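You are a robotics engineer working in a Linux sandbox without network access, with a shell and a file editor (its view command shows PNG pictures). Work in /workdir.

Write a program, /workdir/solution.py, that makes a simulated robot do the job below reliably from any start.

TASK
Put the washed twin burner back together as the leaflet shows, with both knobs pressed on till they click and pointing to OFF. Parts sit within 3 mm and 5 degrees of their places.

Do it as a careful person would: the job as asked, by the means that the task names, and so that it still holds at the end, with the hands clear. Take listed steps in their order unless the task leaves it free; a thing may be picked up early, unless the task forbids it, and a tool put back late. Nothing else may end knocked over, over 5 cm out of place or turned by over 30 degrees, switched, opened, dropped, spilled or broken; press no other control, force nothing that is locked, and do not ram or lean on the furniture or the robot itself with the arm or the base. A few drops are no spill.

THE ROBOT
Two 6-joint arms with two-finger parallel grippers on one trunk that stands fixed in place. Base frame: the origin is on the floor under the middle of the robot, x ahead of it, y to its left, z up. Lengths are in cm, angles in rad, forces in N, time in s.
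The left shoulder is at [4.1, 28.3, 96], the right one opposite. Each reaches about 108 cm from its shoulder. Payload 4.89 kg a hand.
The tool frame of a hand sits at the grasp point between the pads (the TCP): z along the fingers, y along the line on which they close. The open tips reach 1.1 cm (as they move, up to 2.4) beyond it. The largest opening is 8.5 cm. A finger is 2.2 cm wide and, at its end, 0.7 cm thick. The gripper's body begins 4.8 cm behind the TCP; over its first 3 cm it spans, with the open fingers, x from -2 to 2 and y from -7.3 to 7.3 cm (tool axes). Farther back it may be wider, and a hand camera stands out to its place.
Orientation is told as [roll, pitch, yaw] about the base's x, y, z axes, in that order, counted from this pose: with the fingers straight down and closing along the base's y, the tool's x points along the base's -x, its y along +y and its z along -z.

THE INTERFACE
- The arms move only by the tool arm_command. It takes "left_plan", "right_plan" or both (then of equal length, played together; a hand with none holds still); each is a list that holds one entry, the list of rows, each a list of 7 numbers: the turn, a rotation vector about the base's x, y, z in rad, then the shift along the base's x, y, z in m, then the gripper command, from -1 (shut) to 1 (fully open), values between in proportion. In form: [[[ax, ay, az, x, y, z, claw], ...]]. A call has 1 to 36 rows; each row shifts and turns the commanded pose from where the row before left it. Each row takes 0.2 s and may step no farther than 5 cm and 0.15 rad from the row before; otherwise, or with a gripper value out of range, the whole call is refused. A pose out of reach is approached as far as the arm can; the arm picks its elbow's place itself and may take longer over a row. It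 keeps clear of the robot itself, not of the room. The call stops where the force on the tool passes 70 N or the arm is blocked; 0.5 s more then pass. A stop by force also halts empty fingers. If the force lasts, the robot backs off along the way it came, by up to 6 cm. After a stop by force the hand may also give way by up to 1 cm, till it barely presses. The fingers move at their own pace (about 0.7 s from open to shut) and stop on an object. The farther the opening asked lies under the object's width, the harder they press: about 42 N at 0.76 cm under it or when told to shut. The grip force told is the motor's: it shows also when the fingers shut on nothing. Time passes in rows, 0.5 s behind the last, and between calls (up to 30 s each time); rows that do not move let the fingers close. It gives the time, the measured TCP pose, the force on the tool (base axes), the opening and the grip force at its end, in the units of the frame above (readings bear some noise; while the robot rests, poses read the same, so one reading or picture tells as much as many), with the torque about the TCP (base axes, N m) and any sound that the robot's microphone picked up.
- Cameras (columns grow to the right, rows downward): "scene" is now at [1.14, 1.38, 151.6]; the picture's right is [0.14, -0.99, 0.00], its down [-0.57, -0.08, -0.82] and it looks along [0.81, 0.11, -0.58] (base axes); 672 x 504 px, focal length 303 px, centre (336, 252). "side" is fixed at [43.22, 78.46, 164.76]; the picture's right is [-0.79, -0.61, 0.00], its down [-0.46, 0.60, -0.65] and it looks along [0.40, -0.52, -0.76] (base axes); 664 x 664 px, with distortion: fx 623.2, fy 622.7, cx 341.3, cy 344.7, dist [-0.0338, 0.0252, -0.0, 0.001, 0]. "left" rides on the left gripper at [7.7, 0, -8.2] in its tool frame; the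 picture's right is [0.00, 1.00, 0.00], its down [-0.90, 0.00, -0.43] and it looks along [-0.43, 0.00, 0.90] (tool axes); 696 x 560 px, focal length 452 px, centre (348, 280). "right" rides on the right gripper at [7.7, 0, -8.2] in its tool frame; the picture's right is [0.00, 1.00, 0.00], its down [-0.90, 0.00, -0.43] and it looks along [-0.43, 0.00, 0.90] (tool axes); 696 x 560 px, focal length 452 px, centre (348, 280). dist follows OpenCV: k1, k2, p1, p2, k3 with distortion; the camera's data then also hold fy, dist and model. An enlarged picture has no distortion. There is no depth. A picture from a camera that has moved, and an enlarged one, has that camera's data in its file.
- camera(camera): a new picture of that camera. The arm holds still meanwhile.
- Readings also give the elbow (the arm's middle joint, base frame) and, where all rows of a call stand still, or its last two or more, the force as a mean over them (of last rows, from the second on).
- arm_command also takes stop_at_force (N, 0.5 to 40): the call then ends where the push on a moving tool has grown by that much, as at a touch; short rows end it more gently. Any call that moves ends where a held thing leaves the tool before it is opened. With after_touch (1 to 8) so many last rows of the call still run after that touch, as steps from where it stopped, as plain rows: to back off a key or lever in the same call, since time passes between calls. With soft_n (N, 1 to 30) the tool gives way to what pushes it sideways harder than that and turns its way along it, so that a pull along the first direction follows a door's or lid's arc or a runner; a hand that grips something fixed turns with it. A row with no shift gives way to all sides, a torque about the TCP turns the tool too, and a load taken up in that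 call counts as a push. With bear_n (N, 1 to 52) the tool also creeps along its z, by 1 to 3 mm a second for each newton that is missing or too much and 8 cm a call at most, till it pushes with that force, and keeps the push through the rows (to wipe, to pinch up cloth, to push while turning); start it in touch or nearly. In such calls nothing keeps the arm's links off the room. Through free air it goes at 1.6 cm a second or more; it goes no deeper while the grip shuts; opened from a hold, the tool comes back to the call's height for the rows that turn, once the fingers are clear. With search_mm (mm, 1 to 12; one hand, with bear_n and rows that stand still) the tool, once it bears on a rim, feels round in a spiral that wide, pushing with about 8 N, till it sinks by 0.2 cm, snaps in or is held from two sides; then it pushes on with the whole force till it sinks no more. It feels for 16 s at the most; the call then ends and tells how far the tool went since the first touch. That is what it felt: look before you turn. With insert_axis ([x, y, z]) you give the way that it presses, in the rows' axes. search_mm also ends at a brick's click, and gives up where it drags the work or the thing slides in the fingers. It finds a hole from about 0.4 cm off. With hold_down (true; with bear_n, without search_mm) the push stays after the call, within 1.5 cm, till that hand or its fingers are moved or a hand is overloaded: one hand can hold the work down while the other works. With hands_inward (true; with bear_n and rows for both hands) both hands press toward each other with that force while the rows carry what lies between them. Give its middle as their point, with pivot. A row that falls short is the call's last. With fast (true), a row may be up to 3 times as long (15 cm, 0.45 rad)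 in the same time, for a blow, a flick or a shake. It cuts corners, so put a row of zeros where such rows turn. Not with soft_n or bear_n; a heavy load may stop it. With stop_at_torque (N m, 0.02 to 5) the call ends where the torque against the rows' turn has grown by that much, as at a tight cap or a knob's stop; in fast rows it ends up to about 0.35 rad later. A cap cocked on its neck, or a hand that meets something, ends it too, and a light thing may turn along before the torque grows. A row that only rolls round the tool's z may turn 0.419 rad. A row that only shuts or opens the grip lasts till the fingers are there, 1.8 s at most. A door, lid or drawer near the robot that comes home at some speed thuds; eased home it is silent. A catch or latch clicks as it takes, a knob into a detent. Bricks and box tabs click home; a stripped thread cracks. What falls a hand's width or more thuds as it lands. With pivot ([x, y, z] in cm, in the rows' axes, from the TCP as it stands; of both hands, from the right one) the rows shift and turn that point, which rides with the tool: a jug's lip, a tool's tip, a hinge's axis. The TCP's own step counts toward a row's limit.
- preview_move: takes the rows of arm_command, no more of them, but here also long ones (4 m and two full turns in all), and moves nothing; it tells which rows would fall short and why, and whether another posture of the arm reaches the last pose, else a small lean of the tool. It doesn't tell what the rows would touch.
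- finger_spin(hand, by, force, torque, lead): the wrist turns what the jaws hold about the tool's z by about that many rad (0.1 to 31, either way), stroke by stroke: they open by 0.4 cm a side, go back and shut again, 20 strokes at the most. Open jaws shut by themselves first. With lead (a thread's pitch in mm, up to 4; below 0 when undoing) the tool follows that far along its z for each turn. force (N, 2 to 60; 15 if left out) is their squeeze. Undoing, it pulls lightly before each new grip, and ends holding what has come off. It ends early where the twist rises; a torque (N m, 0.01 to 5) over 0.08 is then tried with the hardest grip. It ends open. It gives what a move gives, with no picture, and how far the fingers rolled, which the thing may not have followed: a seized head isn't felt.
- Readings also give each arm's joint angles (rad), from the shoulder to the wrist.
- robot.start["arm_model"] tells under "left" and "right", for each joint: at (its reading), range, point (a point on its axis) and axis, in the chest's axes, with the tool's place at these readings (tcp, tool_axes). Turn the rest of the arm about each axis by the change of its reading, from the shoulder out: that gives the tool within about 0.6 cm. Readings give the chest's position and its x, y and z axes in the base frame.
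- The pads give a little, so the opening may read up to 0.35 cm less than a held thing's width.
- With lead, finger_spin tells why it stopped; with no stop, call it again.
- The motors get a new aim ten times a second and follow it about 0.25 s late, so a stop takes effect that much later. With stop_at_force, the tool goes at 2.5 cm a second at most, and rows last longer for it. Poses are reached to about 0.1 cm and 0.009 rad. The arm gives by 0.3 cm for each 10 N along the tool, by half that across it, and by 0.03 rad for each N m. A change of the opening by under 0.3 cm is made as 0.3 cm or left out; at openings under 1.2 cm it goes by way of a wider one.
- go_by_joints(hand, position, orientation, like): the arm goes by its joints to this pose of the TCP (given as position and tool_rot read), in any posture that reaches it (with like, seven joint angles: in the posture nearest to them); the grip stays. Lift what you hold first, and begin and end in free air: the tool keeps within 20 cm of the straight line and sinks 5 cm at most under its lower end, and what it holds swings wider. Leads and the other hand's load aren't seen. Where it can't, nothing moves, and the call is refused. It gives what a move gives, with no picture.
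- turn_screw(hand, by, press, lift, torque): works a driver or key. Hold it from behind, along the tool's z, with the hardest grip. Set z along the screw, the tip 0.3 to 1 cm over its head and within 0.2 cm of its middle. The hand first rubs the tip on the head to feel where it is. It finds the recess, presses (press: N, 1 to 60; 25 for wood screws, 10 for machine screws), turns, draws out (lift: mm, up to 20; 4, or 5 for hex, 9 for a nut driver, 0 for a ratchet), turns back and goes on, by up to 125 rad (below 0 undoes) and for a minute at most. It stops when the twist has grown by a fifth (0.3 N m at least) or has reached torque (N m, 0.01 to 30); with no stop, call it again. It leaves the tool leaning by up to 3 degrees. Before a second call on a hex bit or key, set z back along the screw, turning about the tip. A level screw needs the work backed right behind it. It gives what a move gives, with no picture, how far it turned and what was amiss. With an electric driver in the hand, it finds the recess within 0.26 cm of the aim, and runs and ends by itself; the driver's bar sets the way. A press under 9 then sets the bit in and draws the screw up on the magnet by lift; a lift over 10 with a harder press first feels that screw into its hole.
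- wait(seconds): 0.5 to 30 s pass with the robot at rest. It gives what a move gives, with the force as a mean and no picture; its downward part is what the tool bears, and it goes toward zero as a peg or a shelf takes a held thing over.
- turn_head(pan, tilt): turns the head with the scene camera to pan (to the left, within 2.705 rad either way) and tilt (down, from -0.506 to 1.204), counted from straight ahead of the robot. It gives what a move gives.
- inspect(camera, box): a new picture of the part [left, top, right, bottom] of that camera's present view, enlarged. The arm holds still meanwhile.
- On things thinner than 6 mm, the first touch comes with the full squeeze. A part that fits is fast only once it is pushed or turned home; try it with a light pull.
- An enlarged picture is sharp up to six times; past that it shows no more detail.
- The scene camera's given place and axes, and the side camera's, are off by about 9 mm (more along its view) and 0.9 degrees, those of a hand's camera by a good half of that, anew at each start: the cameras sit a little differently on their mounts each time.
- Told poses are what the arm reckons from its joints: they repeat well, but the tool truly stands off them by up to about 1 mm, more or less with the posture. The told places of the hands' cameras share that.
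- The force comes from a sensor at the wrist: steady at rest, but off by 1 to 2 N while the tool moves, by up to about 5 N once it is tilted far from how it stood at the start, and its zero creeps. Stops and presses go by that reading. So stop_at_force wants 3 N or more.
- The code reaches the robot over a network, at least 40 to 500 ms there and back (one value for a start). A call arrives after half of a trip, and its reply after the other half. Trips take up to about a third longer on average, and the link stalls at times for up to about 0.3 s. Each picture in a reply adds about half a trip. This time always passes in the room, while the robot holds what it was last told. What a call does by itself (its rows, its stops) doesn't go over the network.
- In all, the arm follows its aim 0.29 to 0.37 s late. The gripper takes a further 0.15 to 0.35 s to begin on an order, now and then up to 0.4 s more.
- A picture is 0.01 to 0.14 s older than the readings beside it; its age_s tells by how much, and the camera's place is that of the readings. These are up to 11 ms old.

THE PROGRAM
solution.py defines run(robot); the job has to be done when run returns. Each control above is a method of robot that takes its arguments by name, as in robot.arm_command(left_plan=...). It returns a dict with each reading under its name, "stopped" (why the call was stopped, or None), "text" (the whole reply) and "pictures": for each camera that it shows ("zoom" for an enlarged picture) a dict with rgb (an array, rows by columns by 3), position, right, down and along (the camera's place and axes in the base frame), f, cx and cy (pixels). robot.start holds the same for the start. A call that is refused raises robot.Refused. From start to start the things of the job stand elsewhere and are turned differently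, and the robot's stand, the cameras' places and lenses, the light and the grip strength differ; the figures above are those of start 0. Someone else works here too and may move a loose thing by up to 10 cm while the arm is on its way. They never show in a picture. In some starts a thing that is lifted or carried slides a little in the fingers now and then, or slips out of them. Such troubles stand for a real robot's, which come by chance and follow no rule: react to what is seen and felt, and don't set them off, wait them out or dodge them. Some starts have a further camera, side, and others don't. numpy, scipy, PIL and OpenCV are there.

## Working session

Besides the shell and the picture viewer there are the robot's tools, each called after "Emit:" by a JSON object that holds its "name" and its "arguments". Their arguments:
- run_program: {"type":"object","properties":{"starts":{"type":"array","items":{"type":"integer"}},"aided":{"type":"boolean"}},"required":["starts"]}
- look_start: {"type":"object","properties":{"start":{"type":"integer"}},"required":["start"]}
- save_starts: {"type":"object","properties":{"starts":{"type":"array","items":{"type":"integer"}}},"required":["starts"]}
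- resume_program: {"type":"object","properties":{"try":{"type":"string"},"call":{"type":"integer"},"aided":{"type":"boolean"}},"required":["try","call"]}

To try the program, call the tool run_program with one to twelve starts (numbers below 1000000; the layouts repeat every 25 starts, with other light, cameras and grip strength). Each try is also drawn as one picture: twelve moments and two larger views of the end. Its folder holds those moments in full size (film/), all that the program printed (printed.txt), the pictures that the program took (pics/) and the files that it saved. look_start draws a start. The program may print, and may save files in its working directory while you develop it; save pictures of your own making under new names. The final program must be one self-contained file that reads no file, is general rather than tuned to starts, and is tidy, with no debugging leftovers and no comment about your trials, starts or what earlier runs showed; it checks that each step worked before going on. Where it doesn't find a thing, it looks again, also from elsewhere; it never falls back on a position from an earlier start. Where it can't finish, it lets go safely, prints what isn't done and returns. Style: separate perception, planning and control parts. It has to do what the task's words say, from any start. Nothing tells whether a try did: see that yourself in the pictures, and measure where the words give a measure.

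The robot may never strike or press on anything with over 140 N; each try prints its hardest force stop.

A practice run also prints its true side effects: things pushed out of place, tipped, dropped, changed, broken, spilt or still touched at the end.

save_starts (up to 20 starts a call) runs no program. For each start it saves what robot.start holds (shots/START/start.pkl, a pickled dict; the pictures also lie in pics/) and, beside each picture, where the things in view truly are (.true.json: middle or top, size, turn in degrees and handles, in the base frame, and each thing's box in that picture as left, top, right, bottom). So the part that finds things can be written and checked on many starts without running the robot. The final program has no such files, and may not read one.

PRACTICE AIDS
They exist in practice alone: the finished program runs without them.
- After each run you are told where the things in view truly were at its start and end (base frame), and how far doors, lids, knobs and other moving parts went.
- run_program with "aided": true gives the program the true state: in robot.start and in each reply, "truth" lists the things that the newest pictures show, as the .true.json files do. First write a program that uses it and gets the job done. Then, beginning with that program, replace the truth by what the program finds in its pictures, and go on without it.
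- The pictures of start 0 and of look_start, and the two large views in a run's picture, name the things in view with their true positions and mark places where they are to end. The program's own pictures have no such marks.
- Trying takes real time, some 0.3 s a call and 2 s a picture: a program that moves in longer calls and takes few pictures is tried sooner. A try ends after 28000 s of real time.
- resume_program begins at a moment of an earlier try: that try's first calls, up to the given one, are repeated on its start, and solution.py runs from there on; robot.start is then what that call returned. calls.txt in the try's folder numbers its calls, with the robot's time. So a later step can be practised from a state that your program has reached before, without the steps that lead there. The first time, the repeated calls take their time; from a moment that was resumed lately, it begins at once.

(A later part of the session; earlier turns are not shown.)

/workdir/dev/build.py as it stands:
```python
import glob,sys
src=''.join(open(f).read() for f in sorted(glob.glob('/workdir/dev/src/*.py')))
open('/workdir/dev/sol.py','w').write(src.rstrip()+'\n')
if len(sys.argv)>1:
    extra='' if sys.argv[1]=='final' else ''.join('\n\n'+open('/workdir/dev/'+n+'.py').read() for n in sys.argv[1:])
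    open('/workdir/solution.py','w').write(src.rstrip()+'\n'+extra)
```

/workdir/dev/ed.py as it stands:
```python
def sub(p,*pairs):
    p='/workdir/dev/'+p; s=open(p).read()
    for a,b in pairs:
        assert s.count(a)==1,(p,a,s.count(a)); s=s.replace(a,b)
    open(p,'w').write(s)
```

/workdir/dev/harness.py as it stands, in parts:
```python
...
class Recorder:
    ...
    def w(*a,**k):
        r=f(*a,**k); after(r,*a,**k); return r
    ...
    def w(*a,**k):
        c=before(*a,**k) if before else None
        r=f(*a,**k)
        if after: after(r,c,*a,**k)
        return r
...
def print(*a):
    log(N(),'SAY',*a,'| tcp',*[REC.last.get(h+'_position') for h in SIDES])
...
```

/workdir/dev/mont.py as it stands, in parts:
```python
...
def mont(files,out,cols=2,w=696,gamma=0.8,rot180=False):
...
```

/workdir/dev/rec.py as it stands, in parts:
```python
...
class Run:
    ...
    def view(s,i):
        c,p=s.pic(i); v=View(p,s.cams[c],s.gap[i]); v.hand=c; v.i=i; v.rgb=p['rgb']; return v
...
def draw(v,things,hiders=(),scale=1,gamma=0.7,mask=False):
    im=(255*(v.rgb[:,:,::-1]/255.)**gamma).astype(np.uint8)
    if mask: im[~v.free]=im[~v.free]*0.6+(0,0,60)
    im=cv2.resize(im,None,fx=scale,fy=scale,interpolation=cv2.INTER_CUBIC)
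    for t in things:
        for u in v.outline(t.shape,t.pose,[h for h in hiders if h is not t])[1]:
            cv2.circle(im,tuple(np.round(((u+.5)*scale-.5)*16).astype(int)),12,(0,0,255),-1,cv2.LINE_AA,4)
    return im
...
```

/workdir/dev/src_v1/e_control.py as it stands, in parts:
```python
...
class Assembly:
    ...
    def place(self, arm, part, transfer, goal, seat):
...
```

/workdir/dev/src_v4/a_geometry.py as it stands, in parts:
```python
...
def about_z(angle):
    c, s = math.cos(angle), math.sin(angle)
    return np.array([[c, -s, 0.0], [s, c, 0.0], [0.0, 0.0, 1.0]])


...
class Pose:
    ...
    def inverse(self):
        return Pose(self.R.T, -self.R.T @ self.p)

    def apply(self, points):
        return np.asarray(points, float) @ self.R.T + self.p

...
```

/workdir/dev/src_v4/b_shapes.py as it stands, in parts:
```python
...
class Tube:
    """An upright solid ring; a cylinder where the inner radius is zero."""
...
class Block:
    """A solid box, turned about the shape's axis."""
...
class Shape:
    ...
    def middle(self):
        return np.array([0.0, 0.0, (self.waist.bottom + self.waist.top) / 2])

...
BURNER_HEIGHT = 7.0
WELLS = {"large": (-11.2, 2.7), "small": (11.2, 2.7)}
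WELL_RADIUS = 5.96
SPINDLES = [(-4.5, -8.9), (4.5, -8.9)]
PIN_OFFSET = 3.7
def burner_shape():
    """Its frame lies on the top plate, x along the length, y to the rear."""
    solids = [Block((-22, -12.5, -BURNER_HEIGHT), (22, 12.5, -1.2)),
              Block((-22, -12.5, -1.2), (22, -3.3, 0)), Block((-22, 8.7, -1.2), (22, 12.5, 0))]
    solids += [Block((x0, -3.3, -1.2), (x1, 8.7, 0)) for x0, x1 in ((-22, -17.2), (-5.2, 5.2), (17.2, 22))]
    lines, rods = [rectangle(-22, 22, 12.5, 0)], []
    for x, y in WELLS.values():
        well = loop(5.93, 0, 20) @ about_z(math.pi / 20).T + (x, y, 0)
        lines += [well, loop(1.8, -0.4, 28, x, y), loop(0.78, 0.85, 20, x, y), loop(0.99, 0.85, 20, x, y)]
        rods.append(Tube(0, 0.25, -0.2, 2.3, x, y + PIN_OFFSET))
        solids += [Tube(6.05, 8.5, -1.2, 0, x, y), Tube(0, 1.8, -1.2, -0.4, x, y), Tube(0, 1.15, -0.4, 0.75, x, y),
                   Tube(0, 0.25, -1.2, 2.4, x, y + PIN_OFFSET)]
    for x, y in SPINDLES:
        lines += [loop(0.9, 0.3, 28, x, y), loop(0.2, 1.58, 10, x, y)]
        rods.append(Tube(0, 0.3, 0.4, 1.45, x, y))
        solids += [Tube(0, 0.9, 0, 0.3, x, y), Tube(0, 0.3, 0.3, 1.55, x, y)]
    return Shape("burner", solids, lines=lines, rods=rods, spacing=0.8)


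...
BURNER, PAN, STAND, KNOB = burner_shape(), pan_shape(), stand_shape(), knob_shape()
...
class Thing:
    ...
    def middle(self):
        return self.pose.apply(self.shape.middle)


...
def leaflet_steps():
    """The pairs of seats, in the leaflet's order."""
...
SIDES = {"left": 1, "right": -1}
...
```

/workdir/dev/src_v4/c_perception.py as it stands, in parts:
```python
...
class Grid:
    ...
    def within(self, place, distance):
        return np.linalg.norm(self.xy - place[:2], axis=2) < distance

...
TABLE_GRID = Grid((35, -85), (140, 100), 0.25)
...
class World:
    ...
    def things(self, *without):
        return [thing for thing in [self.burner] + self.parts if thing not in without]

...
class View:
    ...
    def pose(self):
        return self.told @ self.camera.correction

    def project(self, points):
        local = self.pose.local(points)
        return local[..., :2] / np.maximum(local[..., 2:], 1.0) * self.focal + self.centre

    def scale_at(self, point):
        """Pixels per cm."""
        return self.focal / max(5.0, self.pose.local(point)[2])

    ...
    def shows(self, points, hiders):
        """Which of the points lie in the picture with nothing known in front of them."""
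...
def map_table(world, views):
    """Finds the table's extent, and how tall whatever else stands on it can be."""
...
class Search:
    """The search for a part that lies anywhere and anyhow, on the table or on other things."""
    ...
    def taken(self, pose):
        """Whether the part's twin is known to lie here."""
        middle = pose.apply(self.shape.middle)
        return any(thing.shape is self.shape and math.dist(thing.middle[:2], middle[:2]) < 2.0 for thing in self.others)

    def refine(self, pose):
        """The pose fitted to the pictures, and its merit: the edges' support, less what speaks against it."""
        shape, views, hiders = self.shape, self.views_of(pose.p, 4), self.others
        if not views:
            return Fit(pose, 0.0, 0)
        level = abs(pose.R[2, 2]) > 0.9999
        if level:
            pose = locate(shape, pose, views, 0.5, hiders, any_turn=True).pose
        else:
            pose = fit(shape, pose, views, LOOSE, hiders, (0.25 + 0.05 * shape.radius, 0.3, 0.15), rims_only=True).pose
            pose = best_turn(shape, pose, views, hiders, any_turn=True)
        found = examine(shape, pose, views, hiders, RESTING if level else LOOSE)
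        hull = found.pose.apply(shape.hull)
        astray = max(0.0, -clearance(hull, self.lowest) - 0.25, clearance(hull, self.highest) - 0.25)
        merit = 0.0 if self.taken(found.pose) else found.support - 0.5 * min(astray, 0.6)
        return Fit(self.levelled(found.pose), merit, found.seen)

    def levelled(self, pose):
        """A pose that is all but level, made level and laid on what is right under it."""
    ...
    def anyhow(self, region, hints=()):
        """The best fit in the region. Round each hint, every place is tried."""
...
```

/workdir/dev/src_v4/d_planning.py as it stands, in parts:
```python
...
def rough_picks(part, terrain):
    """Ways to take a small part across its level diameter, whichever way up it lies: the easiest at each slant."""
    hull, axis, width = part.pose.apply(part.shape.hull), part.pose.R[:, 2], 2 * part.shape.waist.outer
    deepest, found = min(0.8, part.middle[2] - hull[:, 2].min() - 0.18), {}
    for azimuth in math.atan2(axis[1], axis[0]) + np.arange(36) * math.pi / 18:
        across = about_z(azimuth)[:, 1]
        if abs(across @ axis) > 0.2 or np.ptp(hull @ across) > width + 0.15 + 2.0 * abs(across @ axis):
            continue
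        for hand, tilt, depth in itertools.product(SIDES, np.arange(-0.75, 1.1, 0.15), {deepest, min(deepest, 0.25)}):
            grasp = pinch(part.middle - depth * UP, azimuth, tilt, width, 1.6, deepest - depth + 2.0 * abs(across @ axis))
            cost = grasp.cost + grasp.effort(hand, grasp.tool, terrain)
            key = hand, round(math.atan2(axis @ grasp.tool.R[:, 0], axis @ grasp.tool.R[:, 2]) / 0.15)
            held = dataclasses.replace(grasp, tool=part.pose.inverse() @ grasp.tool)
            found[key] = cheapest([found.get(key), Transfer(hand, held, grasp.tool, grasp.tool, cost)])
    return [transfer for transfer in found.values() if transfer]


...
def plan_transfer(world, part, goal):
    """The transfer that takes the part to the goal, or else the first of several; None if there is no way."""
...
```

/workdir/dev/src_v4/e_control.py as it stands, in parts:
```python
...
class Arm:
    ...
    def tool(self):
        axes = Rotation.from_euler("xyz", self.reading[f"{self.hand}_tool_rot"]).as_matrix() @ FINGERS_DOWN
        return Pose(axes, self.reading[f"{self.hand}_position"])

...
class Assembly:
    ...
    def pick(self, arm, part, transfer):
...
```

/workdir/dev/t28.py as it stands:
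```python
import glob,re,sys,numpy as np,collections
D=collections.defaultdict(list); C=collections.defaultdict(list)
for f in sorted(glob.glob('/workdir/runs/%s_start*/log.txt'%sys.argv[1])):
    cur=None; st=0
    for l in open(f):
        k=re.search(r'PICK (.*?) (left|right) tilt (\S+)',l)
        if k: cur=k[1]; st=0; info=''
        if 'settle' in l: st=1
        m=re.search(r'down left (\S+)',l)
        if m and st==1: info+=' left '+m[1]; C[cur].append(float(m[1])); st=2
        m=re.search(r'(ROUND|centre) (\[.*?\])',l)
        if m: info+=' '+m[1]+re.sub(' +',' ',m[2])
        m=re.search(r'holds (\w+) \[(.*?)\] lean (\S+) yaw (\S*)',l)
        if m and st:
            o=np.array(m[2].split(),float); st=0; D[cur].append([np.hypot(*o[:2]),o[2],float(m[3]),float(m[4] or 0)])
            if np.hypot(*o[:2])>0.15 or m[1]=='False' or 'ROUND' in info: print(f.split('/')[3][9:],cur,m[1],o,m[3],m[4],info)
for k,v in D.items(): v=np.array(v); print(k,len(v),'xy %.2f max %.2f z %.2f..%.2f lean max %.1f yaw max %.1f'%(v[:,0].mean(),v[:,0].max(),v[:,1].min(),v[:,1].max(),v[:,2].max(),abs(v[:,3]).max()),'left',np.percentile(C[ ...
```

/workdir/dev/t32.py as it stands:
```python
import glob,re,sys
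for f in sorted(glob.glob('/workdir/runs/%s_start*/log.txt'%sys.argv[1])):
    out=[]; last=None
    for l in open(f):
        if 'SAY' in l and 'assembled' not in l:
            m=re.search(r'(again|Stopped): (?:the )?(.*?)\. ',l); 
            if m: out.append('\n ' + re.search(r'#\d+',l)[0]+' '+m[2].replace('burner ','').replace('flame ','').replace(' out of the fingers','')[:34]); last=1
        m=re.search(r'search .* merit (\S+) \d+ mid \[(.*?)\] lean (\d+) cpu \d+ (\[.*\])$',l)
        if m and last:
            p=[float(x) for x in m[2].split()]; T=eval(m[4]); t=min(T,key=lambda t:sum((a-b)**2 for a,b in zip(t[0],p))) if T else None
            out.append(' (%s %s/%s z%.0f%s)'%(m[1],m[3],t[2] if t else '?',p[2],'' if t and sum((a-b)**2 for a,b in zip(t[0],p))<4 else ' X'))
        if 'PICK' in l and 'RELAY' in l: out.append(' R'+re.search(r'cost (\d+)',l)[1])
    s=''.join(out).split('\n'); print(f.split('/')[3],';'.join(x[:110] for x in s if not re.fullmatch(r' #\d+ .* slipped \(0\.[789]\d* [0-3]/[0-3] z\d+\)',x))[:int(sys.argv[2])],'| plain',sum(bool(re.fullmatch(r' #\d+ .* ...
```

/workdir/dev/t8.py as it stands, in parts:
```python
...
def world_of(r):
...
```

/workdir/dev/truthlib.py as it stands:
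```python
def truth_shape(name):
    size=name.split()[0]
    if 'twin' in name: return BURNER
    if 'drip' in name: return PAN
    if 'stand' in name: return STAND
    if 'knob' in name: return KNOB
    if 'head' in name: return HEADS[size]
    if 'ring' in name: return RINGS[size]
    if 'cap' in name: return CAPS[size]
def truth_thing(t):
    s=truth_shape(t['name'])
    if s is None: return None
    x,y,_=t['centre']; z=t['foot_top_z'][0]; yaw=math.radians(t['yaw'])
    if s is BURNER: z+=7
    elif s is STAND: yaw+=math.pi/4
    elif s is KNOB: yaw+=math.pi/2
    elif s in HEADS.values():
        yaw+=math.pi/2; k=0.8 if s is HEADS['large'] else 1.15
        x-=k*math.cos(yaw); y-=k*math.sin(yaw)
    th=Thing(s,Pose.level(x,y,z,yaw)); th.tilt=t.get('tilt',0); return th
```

```bash
cd /workdir/dev; python3 - <<'EOF'
from ed import sub
sub('src/b_shapes.py',
('''WELL_RADIUS = 5.96
''','''WELL_RADIUS, WELL_DEPTH = 5.96, 3.0
'''),
('''    solids = [Block((-22, -12.5, -BURNER_HEIGHT), (22, 12.5, -1.2)),
              Block((-22, -12.5, -1.2), (22, -3.3, 0)), Block((-22, 8.7, -1.2), (22, 12.5, 0))]
    solids += [Block((x0, -3.3, -1.2), (x1, 8.7, 0)) for x0, x1 in ((-22, -17.2), (-5.2, 5.2), (17.2, 22))]
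''','''    floor = -WELL_DEPTH
    solids = [Block((-22, -12.5, -BURNER_HEIGHT), (22, 12.5, floor)),
              Block((-22, -12.5, floor), (22, -3.3, 0)), Block((-22, 8.7, floor), (22, 12.5, 0))]
    solids += [Block((x0, -3.3, floor), (x1, 8.7, 0)) for x0, x1 in ((-22, -17.2), (-5.2, 5.2), (17.2, 22))]
'''),
('''[Tube(6.05, 8.5, -1.2, 0, x, y), Tube(0, 1.8, -1.2, -0.4, x, y), Tube(0, 1.15, -0.4, 0.75, x, y),
                   Tube(0, 0.25, -1.2, 2.4, x, y + PIN_OFFSET)]''','''[Tube(6.05, 8.5, floor, 0, x, y), Tube(0, 1.8, floor, -0.4, x, y), Tube(0, 1.15, -0.4, 0.75, x, y),
                   Tube(0, 0.25, floor, 2.4, x, y + PIN_OFFSET)]'''))
sub('src/c_perception.py',
('''        merit = 0.0 if self.taken(found.pose) else found.support - 0.5 * min(astray, 0.6)
''','''        merit = 0.0 if self.taken(found.pose) else found.support - 0.5 * min(astray, 0.6)
        if not level and sum(view.shows(hull, []).mean() > 0.5 for view in views) < 2:
            merit *= 0.4
'''),
('''"""The pose fitted to the pictures, and its merit: the edges' support, less what speaks against it."""''',
'''"""The pose fitted to the pictures, and its merit: the edges' support, less what speaks against it.

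        A part has to rest on something, and a leaning one has to show from two sides.
        """'''))
sub('src/d_planning.py',
('''    for azimuth in math.atan2(axis[1], axis[0]) + np.arange(36) * math.pi / 18:
        across = about_z(azimuth)[:, 1]
        if abs(across @ axis) > 0.2 or np.ptp(hull @ across) > width + 0.15 + 2.0 * abs(across @ axis):
            continue
        for hand, tilt, depth in itertools.product(SIDES, np.arange(-0.75, 1.1, 0.15), {deepest, min(deepest, 0.25)}):
''','''    azimuths = math.atan2(axis[1], axis[0]) + np.arange(36) * math.pi / 18
    for azimuth, depth in itertools.product(azimuths, {deepest, min(deepest, 0.25)}):
        across, beside_fingers = about_z(azimuth)[:, 1], hull[hull[:, 2] > part.middle[2] - depth - 0.2]
        if abs(across @ axis) > 0.2 or np.ptp(beside_fingers @ across) > width + 0.15 + 2.0 * abs(across @ axis):
            continue
        for hand, tilt in itertools.product(SIDES, np.arange(-0.75, 1.1, 0.15)):
'''))
EOF
python3 build.py; cat > t34.py <<'EOF'
from t8 import *
# replay of a search: run, first and last call, shape name, near
r=Run(sys.argv[1]); a,b=int(sys.argv[2]),int(sys.argv[3]); w,V,T=world_of(r)
shape=truth_shape(sys.argv[4].replace('_',' ')); near=np.array(eval(sys.argv[5]))
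w.parts=[t for t in T if t.shape is not BURNER]; map_table(w,V)
idx=[i for i in sorted(r.file) if a<=i<=b]; views=[r.view(i) for i in idx]
now={}
for i in [i for i in sorted(r.file) if i<=b]:
    for raw in r.calls[i-1][2].get('truth') or []:
        t=truth_thing(raw)
        if t and t.shape is not BURNER:
            now[(raw['name'],tuple(np.round(np.array(raw['centre'])/3)))]=(i,t,raw)
parts=[]
for s in {t.shape for _,t,_ in now.values()}:
    c=sorted([x for x in now.values() if x[1].shape is s],key=lambda x:-x[0])[:2 if s in (PAN,STAND,KNOB) else 1]
    for i,t,raw in c:
        if s is shape: print('truth',raw['centre'],raw['tilt'])
        else: parts.append(t)
w.parts=parts
t0=time.time(); f=Search(shape,views,w).anyhow(TABLE_GRID.within(near,10.),[near])
print('found',round(f.support,2),f.seen,f.pose.apply(shape.middle),round(math.degrees(f.pose.lean)),round(time.time()-t0))
part=Thing(shape,f.pose); w.parts.append(part)
seat=[s for st in leaflet_steps() for s in st if s.shape is shape][0]
t0=time.time(); p=plan_transfer(w,part,w.burner.pose@seat.place)
print(p and (p.hand,round(p.cost,1),p.direct,round(math.asin(p.pick.R[2,0]),2),round(math.asin(p.place.R[2,0]),2),p.place.p, math.degrees((p.place@p.grasp.tool.inverse()).lean)),round(time.time()-t0))
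ims=[]
for v in views[-3:]:
    c=f.pose.apply(shape.middle); u=v.project(c).astype(int); R=int(v.scale_at(c)*8)
    im=cv2.copyMakeBorder(draw(v,[part],w.things(),gamma=0.6),400,400,400,400,0); ims.append(cv2.resize(im[u[1]-R+400:u[1]+R+400,u[0]-R+400:u[0]+R+400],(400,400)))
mont(ims,'/workdir/view/m%s.png'%(sys.argv[6] if len(sys.argv)>6 else ''),3,460,1.0)
EOF
(python3 t34.py 013_start2 95 108 large_head "[74,22,76]" 1 > /tmp/a.txt &  python3 t34.py 013_start9 336 349 small_ring "[88,1,81]" 2 > /tmp/b.txt; wait; cat /tmp/a.txt /tmp/b.txt); python3 -c "
import cv2,numpy as np; cv2.imwrite('/workdir/view/m.png',np.vstack([cv2.imread('/workdir/view/m%d.png'%i) for i in (1,2)]))"
```

```text
truth [73.4, 22.1, 76.7] 97
found 0.63 771 [74.09 22.41 76.96] 98 56
None 0
truth [88.1, 1.2, 80.2] 90
found 0.83 300 [88.05  1.14 80.24] 90 9
None 1
```

View /workdir/view/m.png

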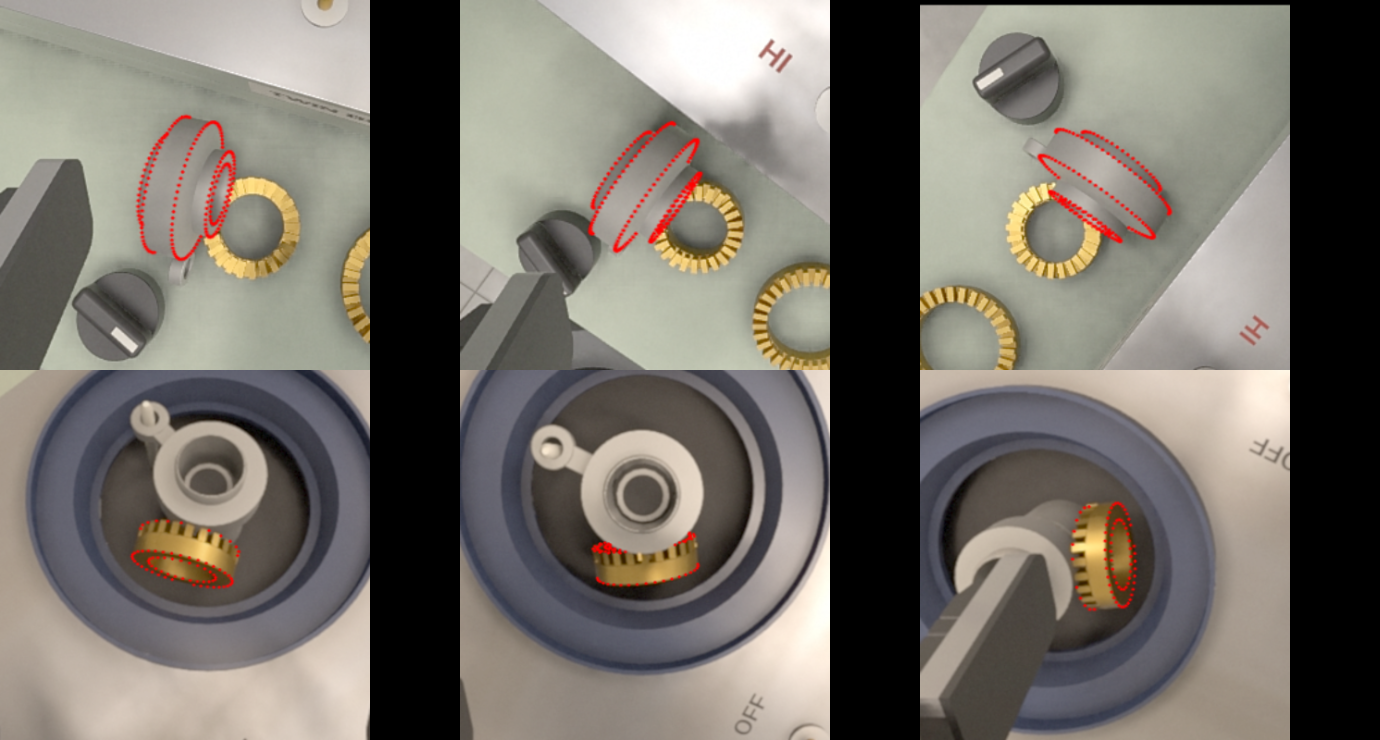

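```bash
cd /workdir/dev; python3 build.py truthlib harness; python3 plan_test.py 2 14 24
```

```text
import 0.2690129280090332
2 12 L.00/.0 R.24/2.4 L.76/3.6 L.45/.8 L.45/.7 L.45/.7 L.45/.2 R.52/.4 L.52/1.0 R.60/.8 L.20/.0 R.30/.3 1s
14 12 L.00/.0 R.24/2.6 L.45/.2 R.52/1.3 L.45/.6 L.45/.7 L.45/.1 L.45/.2 L.45/.2 R.45/.2 L.20/.1 L.10/.2 1s
24 12 L.00/.0 R.00*/5.4 L.45/.1 L.38/1.6 L.45/.7 L.45/.7 L.52/.4 L.45/.2 L.45/.4 R.52/.6 L.10/.1 R.60/1.1 1s
```

Emit:
{"name": "run_program", "arguments": {"starts": [27,34,39,41,42,48,49,31], "aided": true}}

```text
start 27: the program ran to its end; ended at 771 s after 319 calls; force stops 0; side effects: none; picture: runs/016_start27/film.png
truly, at the start (base frame, cm): twin burner middle [91.2, 14.2, 78.7], turned -90.0 degrees; drip pan middle [76.4, 53.7, 75.0], turned -107.0 degrees; large burner head middle [73.3, 34.9, 75.4], turned 3.0 degrees; large flame ring middle [72.7, 11.8, 74.6], turned -87.0 degrees; large burner cap middle [92.6, 58.8, 74.7], turned -113.0 degrees; round pan stand middle [109.6, 53.6, 76.4], turned 69.0 degrees; drip pan middle [83.1, -30.7, 75.0], turned -173.0 degrees; small burner head middle [71.5, -10.6, 75.4], turned -114.0 degrees; small flame ring middle [73.2, 19.6, 74.6], turned 166.0 degrees; small burner cap middle [88.6, -17.4, 74.7], turned 68.0 degrees; round pan stand middle [108.4, -18.0, 76.4], turned 90.0 degrees; burner knob middle [69.0, 26.3, 75.4], turned -101.0 degrees; burner knob middle [72.9, 0.0, 75.4], turned -152.0 degrees
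truly, at the end (base frame, cm): twin burner middle [91.2, 14.2, 78.7], turned -90.0 degrees; drip pan middle [93.9, 25.3, 80.8], turned -111.0 degrees; large burner head middle [94.8, 25.3, 82.0], turned -90.0 degrees; large flame ring middle [94.0, 25.2, 83.4], turned 151.0 degrees; large burner cap middle [94.0, 25.2, 84.2], turned -118.0 degrees; round pan stand middle [94.1, 25.3, 83.4], turned 90.0 degrees; drip pan middle [93.9, 3.0, 80.8], turned -34.0 degrees; small burner head middle [95.0, 2.9, 82.0], turned -91.0 degrees; small flame ring middle [93.9, 3.0, 83.4], turned 79.0 degrees; small burner cap middle [93.9, 3.0, 84.2], turned 9.0 degrees; round pan stand middle [93.9, 3.1, 83.4], turned 89.0 degrees; burner knob middle [82.3, 18.7, 82.7], turned -90.0 degrees; burner knob middle [82.3, 9.7, 82.7], turned -90.0 degrees
#318 SAY The burner is assembled. | tcp [80.86, 9.98, 98.54] [52.23, -49.96, 109.93]
calls 319 real 739 cpu 52

start 34: the program ran to its end; ended at 637 s after 276 calls; force stops 0; side effects: none; picture: runs/016_start34/film.png
truly, at the start (base frame, cm): twin burner middle [86.6, 10.0, 78.7], turned -90.0 degrees; drip pan middle [76.0, 51.5, 75.0], turned -121.0 degrees; large burner head middle [65.6, 32.1, 75.4], turned -107.0 degrees; large flame ring middle [66.2, 6.8, 74.6], turned -75.0 degrees; large burner cap middle [105.1, 35.8, 74.7], turned -111.0 degrees; round pan stand middle [104.9, 52.8, 76.4], turned -26.0 degrees; drip pan middle [69.7, -23.5, 75.0], turned -95.0 degrees; small burner head middle [69.2, -9.4, 75.4], turned -89.0 degrees; small flame ring middle [69.8, 16.1, 74.6], turned -102.0 degrees; small burner cap middle [84.3, -27.5, 74.7], turned 32.0 degrees; round pan stand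 middle [101.5, -27.2, 76.4], turned 87.0 degrees; burner knob middle [65.9, 22.9, 75.4], turned 93.0 degrees; burner knob middle [61.4, -5.0, 75.4], turned 146.0 degrees
truly, at the end (base frame, cm): twin burner middle [86.6, 10.0, 78.7], turned -90.0 degrees; drip pan middle [89.4, 21.2, 80.8], turned -149.0 degrees; large burner head middle [90.1, 21.2, 82.0], turned -90.0 degrees; large flame ring middle [89.3, 21.2, 83.4], turned -67.0 degrees; large burner cap middle [89.4, 21.3, 84.2], turned 118.0 degrees; round pan stand middle [89.3, 21.3, 83.4], turned -90.0 degrees; drip pan middle [89.2, -1.2, 80.8], turned -133.0 degrees; small burner head middle [90.4, -1.2, 82.0], turned -90.0 degrees; small flame ring middle [89.2, -1.2, 83.4], turned 170.0 degrees; small burner cap middle [89.1, -1.2, 84.2], turned -27.0 degrees; round pan stand middle [89.2, -1.2, 83.4], turned 90.0 degrees; burner knob middle [77.7, 14.5, 82.7], turned -91.0 degrees; burner knob middle [77.7, 5.5, 82.7], turned -90.0 degrees
#275 SAY The burner is assembled. | tcp [79.3, 3.52, 98.53] [52.0, -49.97, 110.06]
calls 276 real 633 cpu 51

start 39: the program ran to its end; ended at 672 s after 301 calls; force stops 0; side effects: none; picture: runs/016_start39/film.png
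truly, at the start (base frame, cm): twin burner middle [90.6, 15.0, 78.7], turned -83.0 degrees; drip pan middle [75.0, 63.4, 75.0], turned 89.0 degrees; large burner head middle [67.6, 32.4, 75.4], turned -147.0 degrees; large flame ring middle [65.6, 10.5, 74.6], turned -92.0 degrees; large burner cap middle [86.0, 47.0, 74.7], turned -96.0 degrees; round pan stand middle [101.0, 52.0, 76.4], turned 174.0 degrees; drip pan middle [74.8, -33.0, 75.0], turned 157.0 degrees; small burner head middle [70.0, -7.9, 75.4], turned 77.0 degrees; small flame ring middle [67.0, 22.2, 74.6], turned -48.0 degrees; small burner cap middle [79.5, -18.2, 74.7], turned 154.0 degrees; round pan stand middle [102.1, -25.0, 76.4], turned 101.0 degrees; burner knob middle [65.3, 44.3, 75.4], turned 32.0 degrees; burner knob middle [66.0, 1.6, 75.4], turned -55.0 degrees
truly, at the end (base frame, cm): twin burner middle [90.6, 15.0, 78.7], turned -83.0 degrees; drip pan middle [91.9, 26.4, 80.8], turned 56.0 degrees; large burner head middle [92.6, 26.7, 82.0], turned -83.0 degrees; large flame ring middle [91.9, 26.6, 83.4], turned 31.0 degrees; large burner cap middle [91.9, 26.5, 84.2], turned 46.0 degrees; round pan stand middle [91.8, 26.5, 83.4], turned -83.0 degrees; drip pan middle [94.8, 4.2, 80.8], turned 64.0 degrees; small burner head middle [95.7, 4.4, 82.0], turned -82.0 degrees; small flame ring middle [94.7, 4.3, 83.4], turned 123.0 degrees; small burner cap middle [94.6, 4.4, 84.2], turned -172.0 degrees; round pan stand middle [94.7, 4.2, 83.4], turned 97.0 degrees; burner knob middle [81.2, 18.3, 82.7], turned -83.0 degrees; burner knob middle [82.3, 9.4, 82.7], turned -82.0 degrees
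#300 SAY The burner is assembled. | tcp [81.98, 8.83, 98.47] [51.94, -50.01, 109.96]
calls 301 real 649 cpu 54

start 41: the program ran to its end; ended at 660 s after 290 calls; force stops 0; side effects: none; picture: runs/016_start41/film.png
truly, at the start (base frame, cm): twin burner middle [89.4, 19.3, 78.7], turned -82.0 degrees; drip pan middle [78.3, 66.2, 75.0], turned 17.0 degrees; large burner head middle [65.7, 39.0, 75.4], turned -6.0 degrees; large flame ring middle [67.5, 13.7, 74.6], turned -147.0 degrees; large burner cap middle [80.1, 49.5, 74.7], turned -89.0 degrees; round pan stand middle [99.3, 57.6, 76.4], turned -91.0 degrees; drip pan middle [70.0, -18.2, 75.0], turned -90.0 degrees; small burner head middle [68.8, 1.2, 75.4], turned 164.0 degrees; small flame ring middle [66.3, 51.4, 74.6], turned -101.0 degrees; small burner cap middle [83.3, -16.1, 74.7], turned -48.0 degrees; round pan stand middle [101.1, -19.5, 76.4], turned -27.0 degrees; burner knob middle [67.8, 25.0, 75.4], turned -34.0 degrees; burner knob middle [61.8, -4.5, 75.4], turned -157.0 degrees
truly, at the end (base frame, cm): twin burner middle [89.4, 19.3, 78.7], turned -82.0 degrees; drip pan middle [90.7, 30.8, 80.8], turned -7.0 degrees; large burner head middle [91.3, 30.9, 82.0], turned -82.0 degrees; large flame ring middle [90.5, 30.8, 83.4], turned 149.0 degrees; large burner cap middle [90.5, 30.8, 84.2], turned -16.0 degrees; round pan stand middle [90.6, 30.8, 83.4], turned 8.0 degrees; drip pan middle [93.5, 8.5, 80.8], turned 10.0 degrees; small burner head middle [94.6, 8.7, 82.0], turned -82.0 degrees; small flame ring middle [93.5, 8.5, 83.4], turned -13.0 degrees; small burner cap middle [93.5, 8.4, 84.2], turned 56.0 degrees; round pan stand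 middle [93.5, 8.3, 83.4], turned 8.0 degrees; burner knob middle [80.0, 22.6, 82.7], turned -82.0 degrees; burner knob middle [81.2, 13.7, 82.7], turned -83.0 degrees
#289 SAY The burner is assembled. | tcp [83.16, 12.08, 98.5] [52.02, -49.9, 110.0]
calls 290 real 656 cpu 50

start 42: the program ran to its end; ended at 689 s after 287 calls; force stops 0; side effects: none; picture: runs/016_start42/film.png
truly, at the start (base frame, cm): twin burner middle [88.9, 11.2, 78.7], turned -90.0 degrees; drip pan middle [79.5, 57.2, 75.0], turned 87.0 degrees; large burner head middle [66.8, 35.2, 75.4], turned -92.0 degrees; large flame ring middle [65.8, 3.3, 74.6], turned -108.0 degrees; large burner cap middle [83.3, 39.1, 74.7], turned -96.0 degrees; round pan stand middle [107.2, 50.2, 76.4], turned -9.0 degrees; drip pan middle [68.0, -34.0, 75.0], turned 60.0 degrees; small burner head middle [84.5, -19.7, 75.4], turned -13.0 degrees; small flame ring middle [68.4, 12.0, 74.6], turned 61.0 degrees; small burner cap middle [92.3, -18.7, 74.7], turned -173.0 degrees; round pan stand middle [101.1, -34.5, 76.4], turned 154.0 degrees; burner knob middle [69.5, 20.9, 75.4], turned 1.0 degrees; burner knob middle [71.9, -6.2, 75.4], turned -112.0 degrees
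truly, at the end (base frame, cm): twin burner middle [88.9, 11.2, 78.7], turned -90.0 degrees; drip pan middle [91.5, 22.4, 80.8], turned 63.0 degrees; large burner head middle [92.4, 22.5, 82.0], turned -89.0 degrees; large flame ring middle [91.6, 22.5, 83.4], turned 163.0 degrees; large burner cap middle [91.6, 22.4, 84.2], turned -55.0 degrees; round pan stand middle [91.5, 22.5, 83.4], turned 0.0 degrees; drip pan middle [91.6, 0.0, 80.8], turned 11.0 degrees; small burner head middle [92.7, 0.0, 82.0], turned -89.0 degrees; small flame ring middle [91.6, 0.0, 83.4], turned -92.0 degrees; small burner cap middle [91.5, -0.1, 84.2], turned 152.0 degrees; round pan stand middle [91.5, 0.0, 83.4], turned -179.0 degrees; burner knob middle [80.0, 15.7, 82.7], turned -90.0 degrees; burner knob middle [80.0, 6.7, 82.7], turned -89.0 degrees
#286 SAY The burner is assembled. | tcp [79.39, 6.92, 98.59] [52.01, -50.06, 109.94]
calls 287 real 663 cpu 60

start 48: the program ran to its end; ended at 712 s after 280 calls; force stops 0; side effects: none; picture: runs/016_start48/film.png
truly, at the start (base frame, cm): twin burner middle [91.5, 10.6, 78.7], turned -93.0 degrees; drip pan middle [79.1, 44.9, 75.0], turned -87.0 degrees; large burner head middle [70.8, 29.6, 75.4], turned 86.0 degrees; large flame ring middle [70.7, 6.8, 74.6], turned 111.0 degrees; large burner cap middle [93.7, 38.1, 74.7], turned -83.0 degrees; round pan stand middle [106.7, 55.9, 76.4], turned 122.0 degrees; drip pan middle [74.7, -25.0, 75.0], turned -1.0 degrees; small burner head middle [71.6, -12.2, 75.4], turned 175.0 degrees; small flame ring middle [69.5, 14.8, 74.6], turned -104.0 degrees; small burner cap middle [86.3, -19.5, 74.7], turned -83.0 degrees; round pan stand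 middle [105.1, -26.6, 76.4], turned 109.0 degrees; burner knob middle [70.2, 22.5, 75.4], turned -62.0 degrees; burner knob middle [73.6, -2.9, 75.4], turned -153.0 degrees
truly, at the end (base frame, cm): twin burner middle [91.5, 10.6, 78.7], turned -93.0 degrees; drip pan middle [95.0, 21.6, 80.8], turned -69.0 degrees; large burner head middle [95.6, 21.5, 82.0], turned -93.0 degrees; large flame ring middle [94.8, 21.6, 83.4], turned -27.0 degrees; large burner cap middle [94.8, 21.5, 84.2], turned -68.0 degrees; round pan stand middle [95.0, 21.7, 83.4], turned 177.0 degrees; drip pan middle [93.5, -0.6, 80.8], turned -64.0 degrees; small burner head middle [94.6, -0.7, 82.0], turned -93.0 degrees; small flame ring middle [93.4, -0.6, 83.4], turned 162.0 degrees; small burner cap middle [93.4, -0.6, 84.2], turned -162.0 degrees; round pan stand middle [93.5, -0.6, 83.4], turned 176.0 degrees; burner knob middle [82.9, 15.6, 82.7], turned -94.0 degrees; burner knob middle [82.4, 6.7, 82.7], turned -94.0 degrees
#279 SAY The burner is assembled. | tcp [79.65, 7.4, 98.52] [52.0, -49.92, 109.99]
calls 280 real 694 cpu 49

start 49: the program ran to its end; ended at 686 s after 295 calls; force stops 0; side effects: none; picture: runs/016_start49/film.png
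truly, at the start (base frame, cm): twin burner middle [93.2, 19.5, 78.7], turned -91.0 degrees; drip pan middle [81.8, 65.4, 75.0], turned -177.0 degrees; large burner head middle [77.0, 51.3, 75.4], turned 55.0 degrees; large flame ring middle [73.0, 14.2, 74.6], turned -74.0 degrees; large burner cap middle [105.1, 49.5, 74.7], turned -154.0 degrees; round pan stand middle [104.4, 65.6, 76.4], turned -93.0 degrees; drip pan middle [81.5, -25.6, 75.0], turned 77.0 degrees; small burner head middle [72.3, -1.7, 75.4], turned 88.0 degrees; small flame ring middle [73.0, 27.6, 74.6], turned 30.0 degrees; small burner cap middle [75.5, -8.7, 74.7], turned -66.0 degrees; round pan stand middle [105.4, -16.3, 76.4], turned -63.0 degrees; burner knob middle [88.9, 52.9, 75.4], turned -101.0 degrees; burner knob middle [75.0, 5.9, 75.4], turned -27.0 degrees
truly, at the end (base frame, cm): twin burner middle [93.2, 19.5, 78.7], turned -91.0 degrees; drip pan middle [96.1, 30.6, 80.8], turned -169.0 degrees; large burner head middle [97.0, 30.6, 82.0], turned -91.0 degrees; large flame ring middle [96.3, 30.5, 83.4], turned -78.0 degrees; large burner cap middle [96.2, 30.5, 84.2], turned 149.0 degrees; round pan stand middle [96.2, 30.5, 83.4], turned 179.0 degrees; drip pan middle [95.7, 8.2, 80.8], turned 106.0 degrees; small burner head middle [96.9, 8.2, 82.0], turned -91.0 degrees; small flame ring middle [95.8, 8.2, 83.4], turned 75.0 degrees; small burner cap middle [95.8, 8.2, 84.2], turned -166.0 degrees; round pan stand middle [95.8, 8.2, 83.4], turned -1.0 degrees; burner knob middle [84.4, 24.2, 82.7], turned -90.0 degrees; burner knob middle [84.2, 15.2, 82.7], turned -91.0 degrees
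#294 SAY The burner is assembled. | tcp [82.71, 14.54, 98.57] [52.07, -49.85, 110.02]
calls 295 real 685 cpu 54

start 31: the program ran to its end; ended at 629 s after 268 calls; force stops 0; side effects: none; picture: runs/016_start31/film.png
truly, at the start (base frame, cm): twin burner middle [90.9, 18.6, 78.7], turned 95.0 degrees; drip pan middle [72.4, 61.9, 75.0], turned -21.0 degrees; large burner head middle [65.9, 44.2, 75.4], turned -31.0 degrees; large flame ring middle [68.4, 15.0, 74.6], turned -103.0 degrees; large burner cap middle [77.4, 46.8, 74.7], turned -7.0 degrees; round pan stand middle [100.5, 57.8, 76.4], turned -30.0 degrees; drip pan middle [75.8, -29.4, 75.0], turned 0.0 degrees; small burner head middle [65.2, -4.6, 75.4], turned 163.0 degrees; small flame ring middle [68.8, 23.2, 74.6], turned -13.0 degrees; small burner cap middle [83.9, -9.5, 74.7], turned -43.0 degrees; round pan stand middle [101.2, -27.8, 76.4], turned 174.0 degrees; burner knob middle [70.0, 29.5, 75.4], turned -4.0 degrees; burner knob middle [68.6, 6.0, 75.4], turned -150.0 degrees
truly, at the end (base frame, cm): twin burner middle [90.9, 18.6, 78.7], turned 95.0 degrees; drip pan middle [87.2, 29.6, 80.8], turned -53.0 degrees; large burner head middle [88.2, 7.2, 82.0], turned 94.0 degrees; large flame ring middle [88.9, 7.3, 83.4], turned 29.0 degrees; large burner cap middle [89.0, 7.3, 84.2], turned 26.0 degrees; round pan stand middle [87.2, 29.5, 83.4], turned -85.0 degrees; drip pan middle [89.2, 7.2, 80.8], turned -47.0 degrees; small burner head middle [86.1, 29.4, 82.0], turned 95.0 degrees; small flame ring middle [87.1, 29.6, 83.4], turned 117.0 degrees; small burner cap middle [87.1, 29.6, 84.2], turned 170.0 degrees; round pan stand middle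 [89.2, 7.1, 83.4], turned -176.0 degrees; burner knob middle [99.4, 23.8, 82.7], turned 94.0 degrees; burner knob middle [100.1, 14.9, 82.7], turned 95.0 degrees
#267 SAY The burner is assembled. | tcp [86.8, 27.77, 100.55] [52.07, -50.06, 110.02]
calls 268 real 628 cpu 51
```

```bash
cd /workdir/dev; ls ../runs/016_start27; python3 t32.py 016 700; python3 t28.py 016; grep -h SAY ../runs/016_start*/log.txt | grep -v assembled | cut -c1-140
```

```text
calls.txt
film
film.png
log.txt
pics
printed.txt
rec.pkl
solution.py
016_start27 ; #62 drip pan is not in the hand as it  (1.0 0/0 z75); #77 drip pan has moved (1.0 0/0 z75) | plain 0
016_start31 ; #141 large cap has moved (0.95 0/0 z75) | plain 0
016_start34  | plain 0
016_start39 ; #201 pan stand has moved (0.91 0/0 z74 X) | plain 0
016_start41 ; #166 small cap has moved (0.98 0/0 z75) | plain 0
016_start42  | plain 1
016_start48  | plain 0
016_start49  R5 | plain 0
27 small flame ring True [0.107 0.052 0.085] 0.6   left 0.66 ROUND[-0.04 0.08 -0.57] centre[-0.02 0.09 0.02]
27 large burner cap True [0.172 0.027 0.114] 0.2   left 0.19
27 pan stand True [0.204 0.118 0.019] 0.1 0.1  left 0.03
27 knob True [-0.048 -0.001 -0.08 ] 0.5 0.4  left 1.13 ROUND[-0.04 -0.1 -0.9 ]
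31 small flame ring True [0.032 0.155 0.111] 0.1   left 0.15
31 small burner cap True [0.054 0.147 0.041] 0.1   left 0.19 centre[ 0.07 0.03 -0.01]
31 pan stand True [-0.144  0.069  0.022] 0.3 -0.2  left 0.06 centre[-0.07 -0.03 -0.01]
34 small burner cap True [ 0.041 -0.163  0.08 ] 0.4   left 0.2 centre[-0.15 -0.12 -0.01]
39 drip pan True [0.079 0.159 0.02 ] 0.2   left 0.03
39 small flame ring True [-0.032  0.012  0.103] 0.4   left 0.69 ROUND[-0.2 -0.18 -0.61] centre[0.17 0.2 0. ]
41 pan stand True [ 0.116 -0.145  0.036] 0.2 0.2  left 0.07 centre[-0.07 -0.23 -0.03]
42 pan stand True [-0.086 -0.126 -0.   ] 0.2 0.2  left 0.04 centre[0.07 0.03 0.03]
48 large flame ring True [0.086 0.16  0.09 ] 0.1   left 0.1
48 small flame ring True [-0.107 -0.159  0.092] 0.3   left 0.07
48 large burner cap True [ 0.169 -0.111  0.091] 0.2   left 0.4 ROUND[-0.68 0.06 -0.32] centre[ 0.3 -0.02 -0.01]
48 small burner cap True [-0.139 -0.126  0.062] 0.1   left 0.29 centre[-0.01 -0.05 -0.03]
49 large flame ring True [0.119 0.112 0.073] 0.4   left 0.05
49 small flame ring True [0.094 0.02  0.079] 0.8   left 0.56 ROUND[-0.5 0.11 -0.53] centre[ 0.29 -0.15 0. ]
49 pan stand True [ 0.163 -0.05  -0.001] 0.3 -0.1  left 0.07
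drip pan 16 xy 0.09 max 0.18 z -0.01..0.04 lean max 0.2 yaw max 0.0 left [-0.02  0.02  0.05  0.14]
large burner head 8 xy 0.10 max 0.15 z 0.05..0.11 lean max 0.6 yaw max 0.5 left [0.05 0.08 0.1  0.12]
small burner head 8 xy 0.11 max 0.14 z 0.04..0.15 lean max 0.9 yaw max 0.3 left [0.07 0.1  0.12 0.13]
large flame ring 8 xy 0.13 max 0.18 z 0.07..0.13 lean max 0.5 yaw max 0.0 left [0.05 0.1  0.13 0.14]
small flame ring 8 xy 0.11 max 0.19 z 0.08..0.11 lean max 0.8 yaw max 0.0 left [0.07 0.16 0.62 0.69]
large burner cap 8 xy 0.11 max 0.20 z 0.09..0.27 lean max 0.6 yaw max 0.0 left [0.07 0.12 0.17 0.4 ]
small burner cap 8 xy 0.12 max 0.19 z -0.01..0.10 lean max 0.6 yaw max 0.0 left [0.15 0.19 0.2  0.29]
pan stand 16 xy 0.12 max 0.24 z -0.02..0.04 lean max 0.4 yaw max 0.4 left [0.02 0.05 0.08 0.11]
knob 16 xy 0.04 max 0.08 z -0.15..0.01 lean max 1.4 yaw max 1.3 left [0.08 0.12 0.23 1.13]
#62 SAY Looking again: the drip pan is not in the hand as it should be. | tcp [51.94, 49.92, 109.99] [85.39, -2.83, 87.96]
#77 SAY Looking again: the drip pan has moved. | tcp [51.94, 49.92, 109.99] [84.47, -23.43, 77.91]
#141 SAY Looking again: the large burner cap has moved. | tcp [77.58, 47.0, 76.81] [52.09, -50.09, 110.03]
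#201 SAY Looking again: the pan stand has moved. | tcp [97.16, 56.86, 79.86] [51.83, -49.92, 110.05]
#166 SAY Looking again: the small burner cap has moved. | tcp [83.1, -15.62, 76.97] [51.97, -49.89, 109.92]
#98 SAY Looking again: the small burner head slipped out of the fingers. | tcp [51.97, 49.96, 109.93] [84.08, -20.6, 79.71]
```

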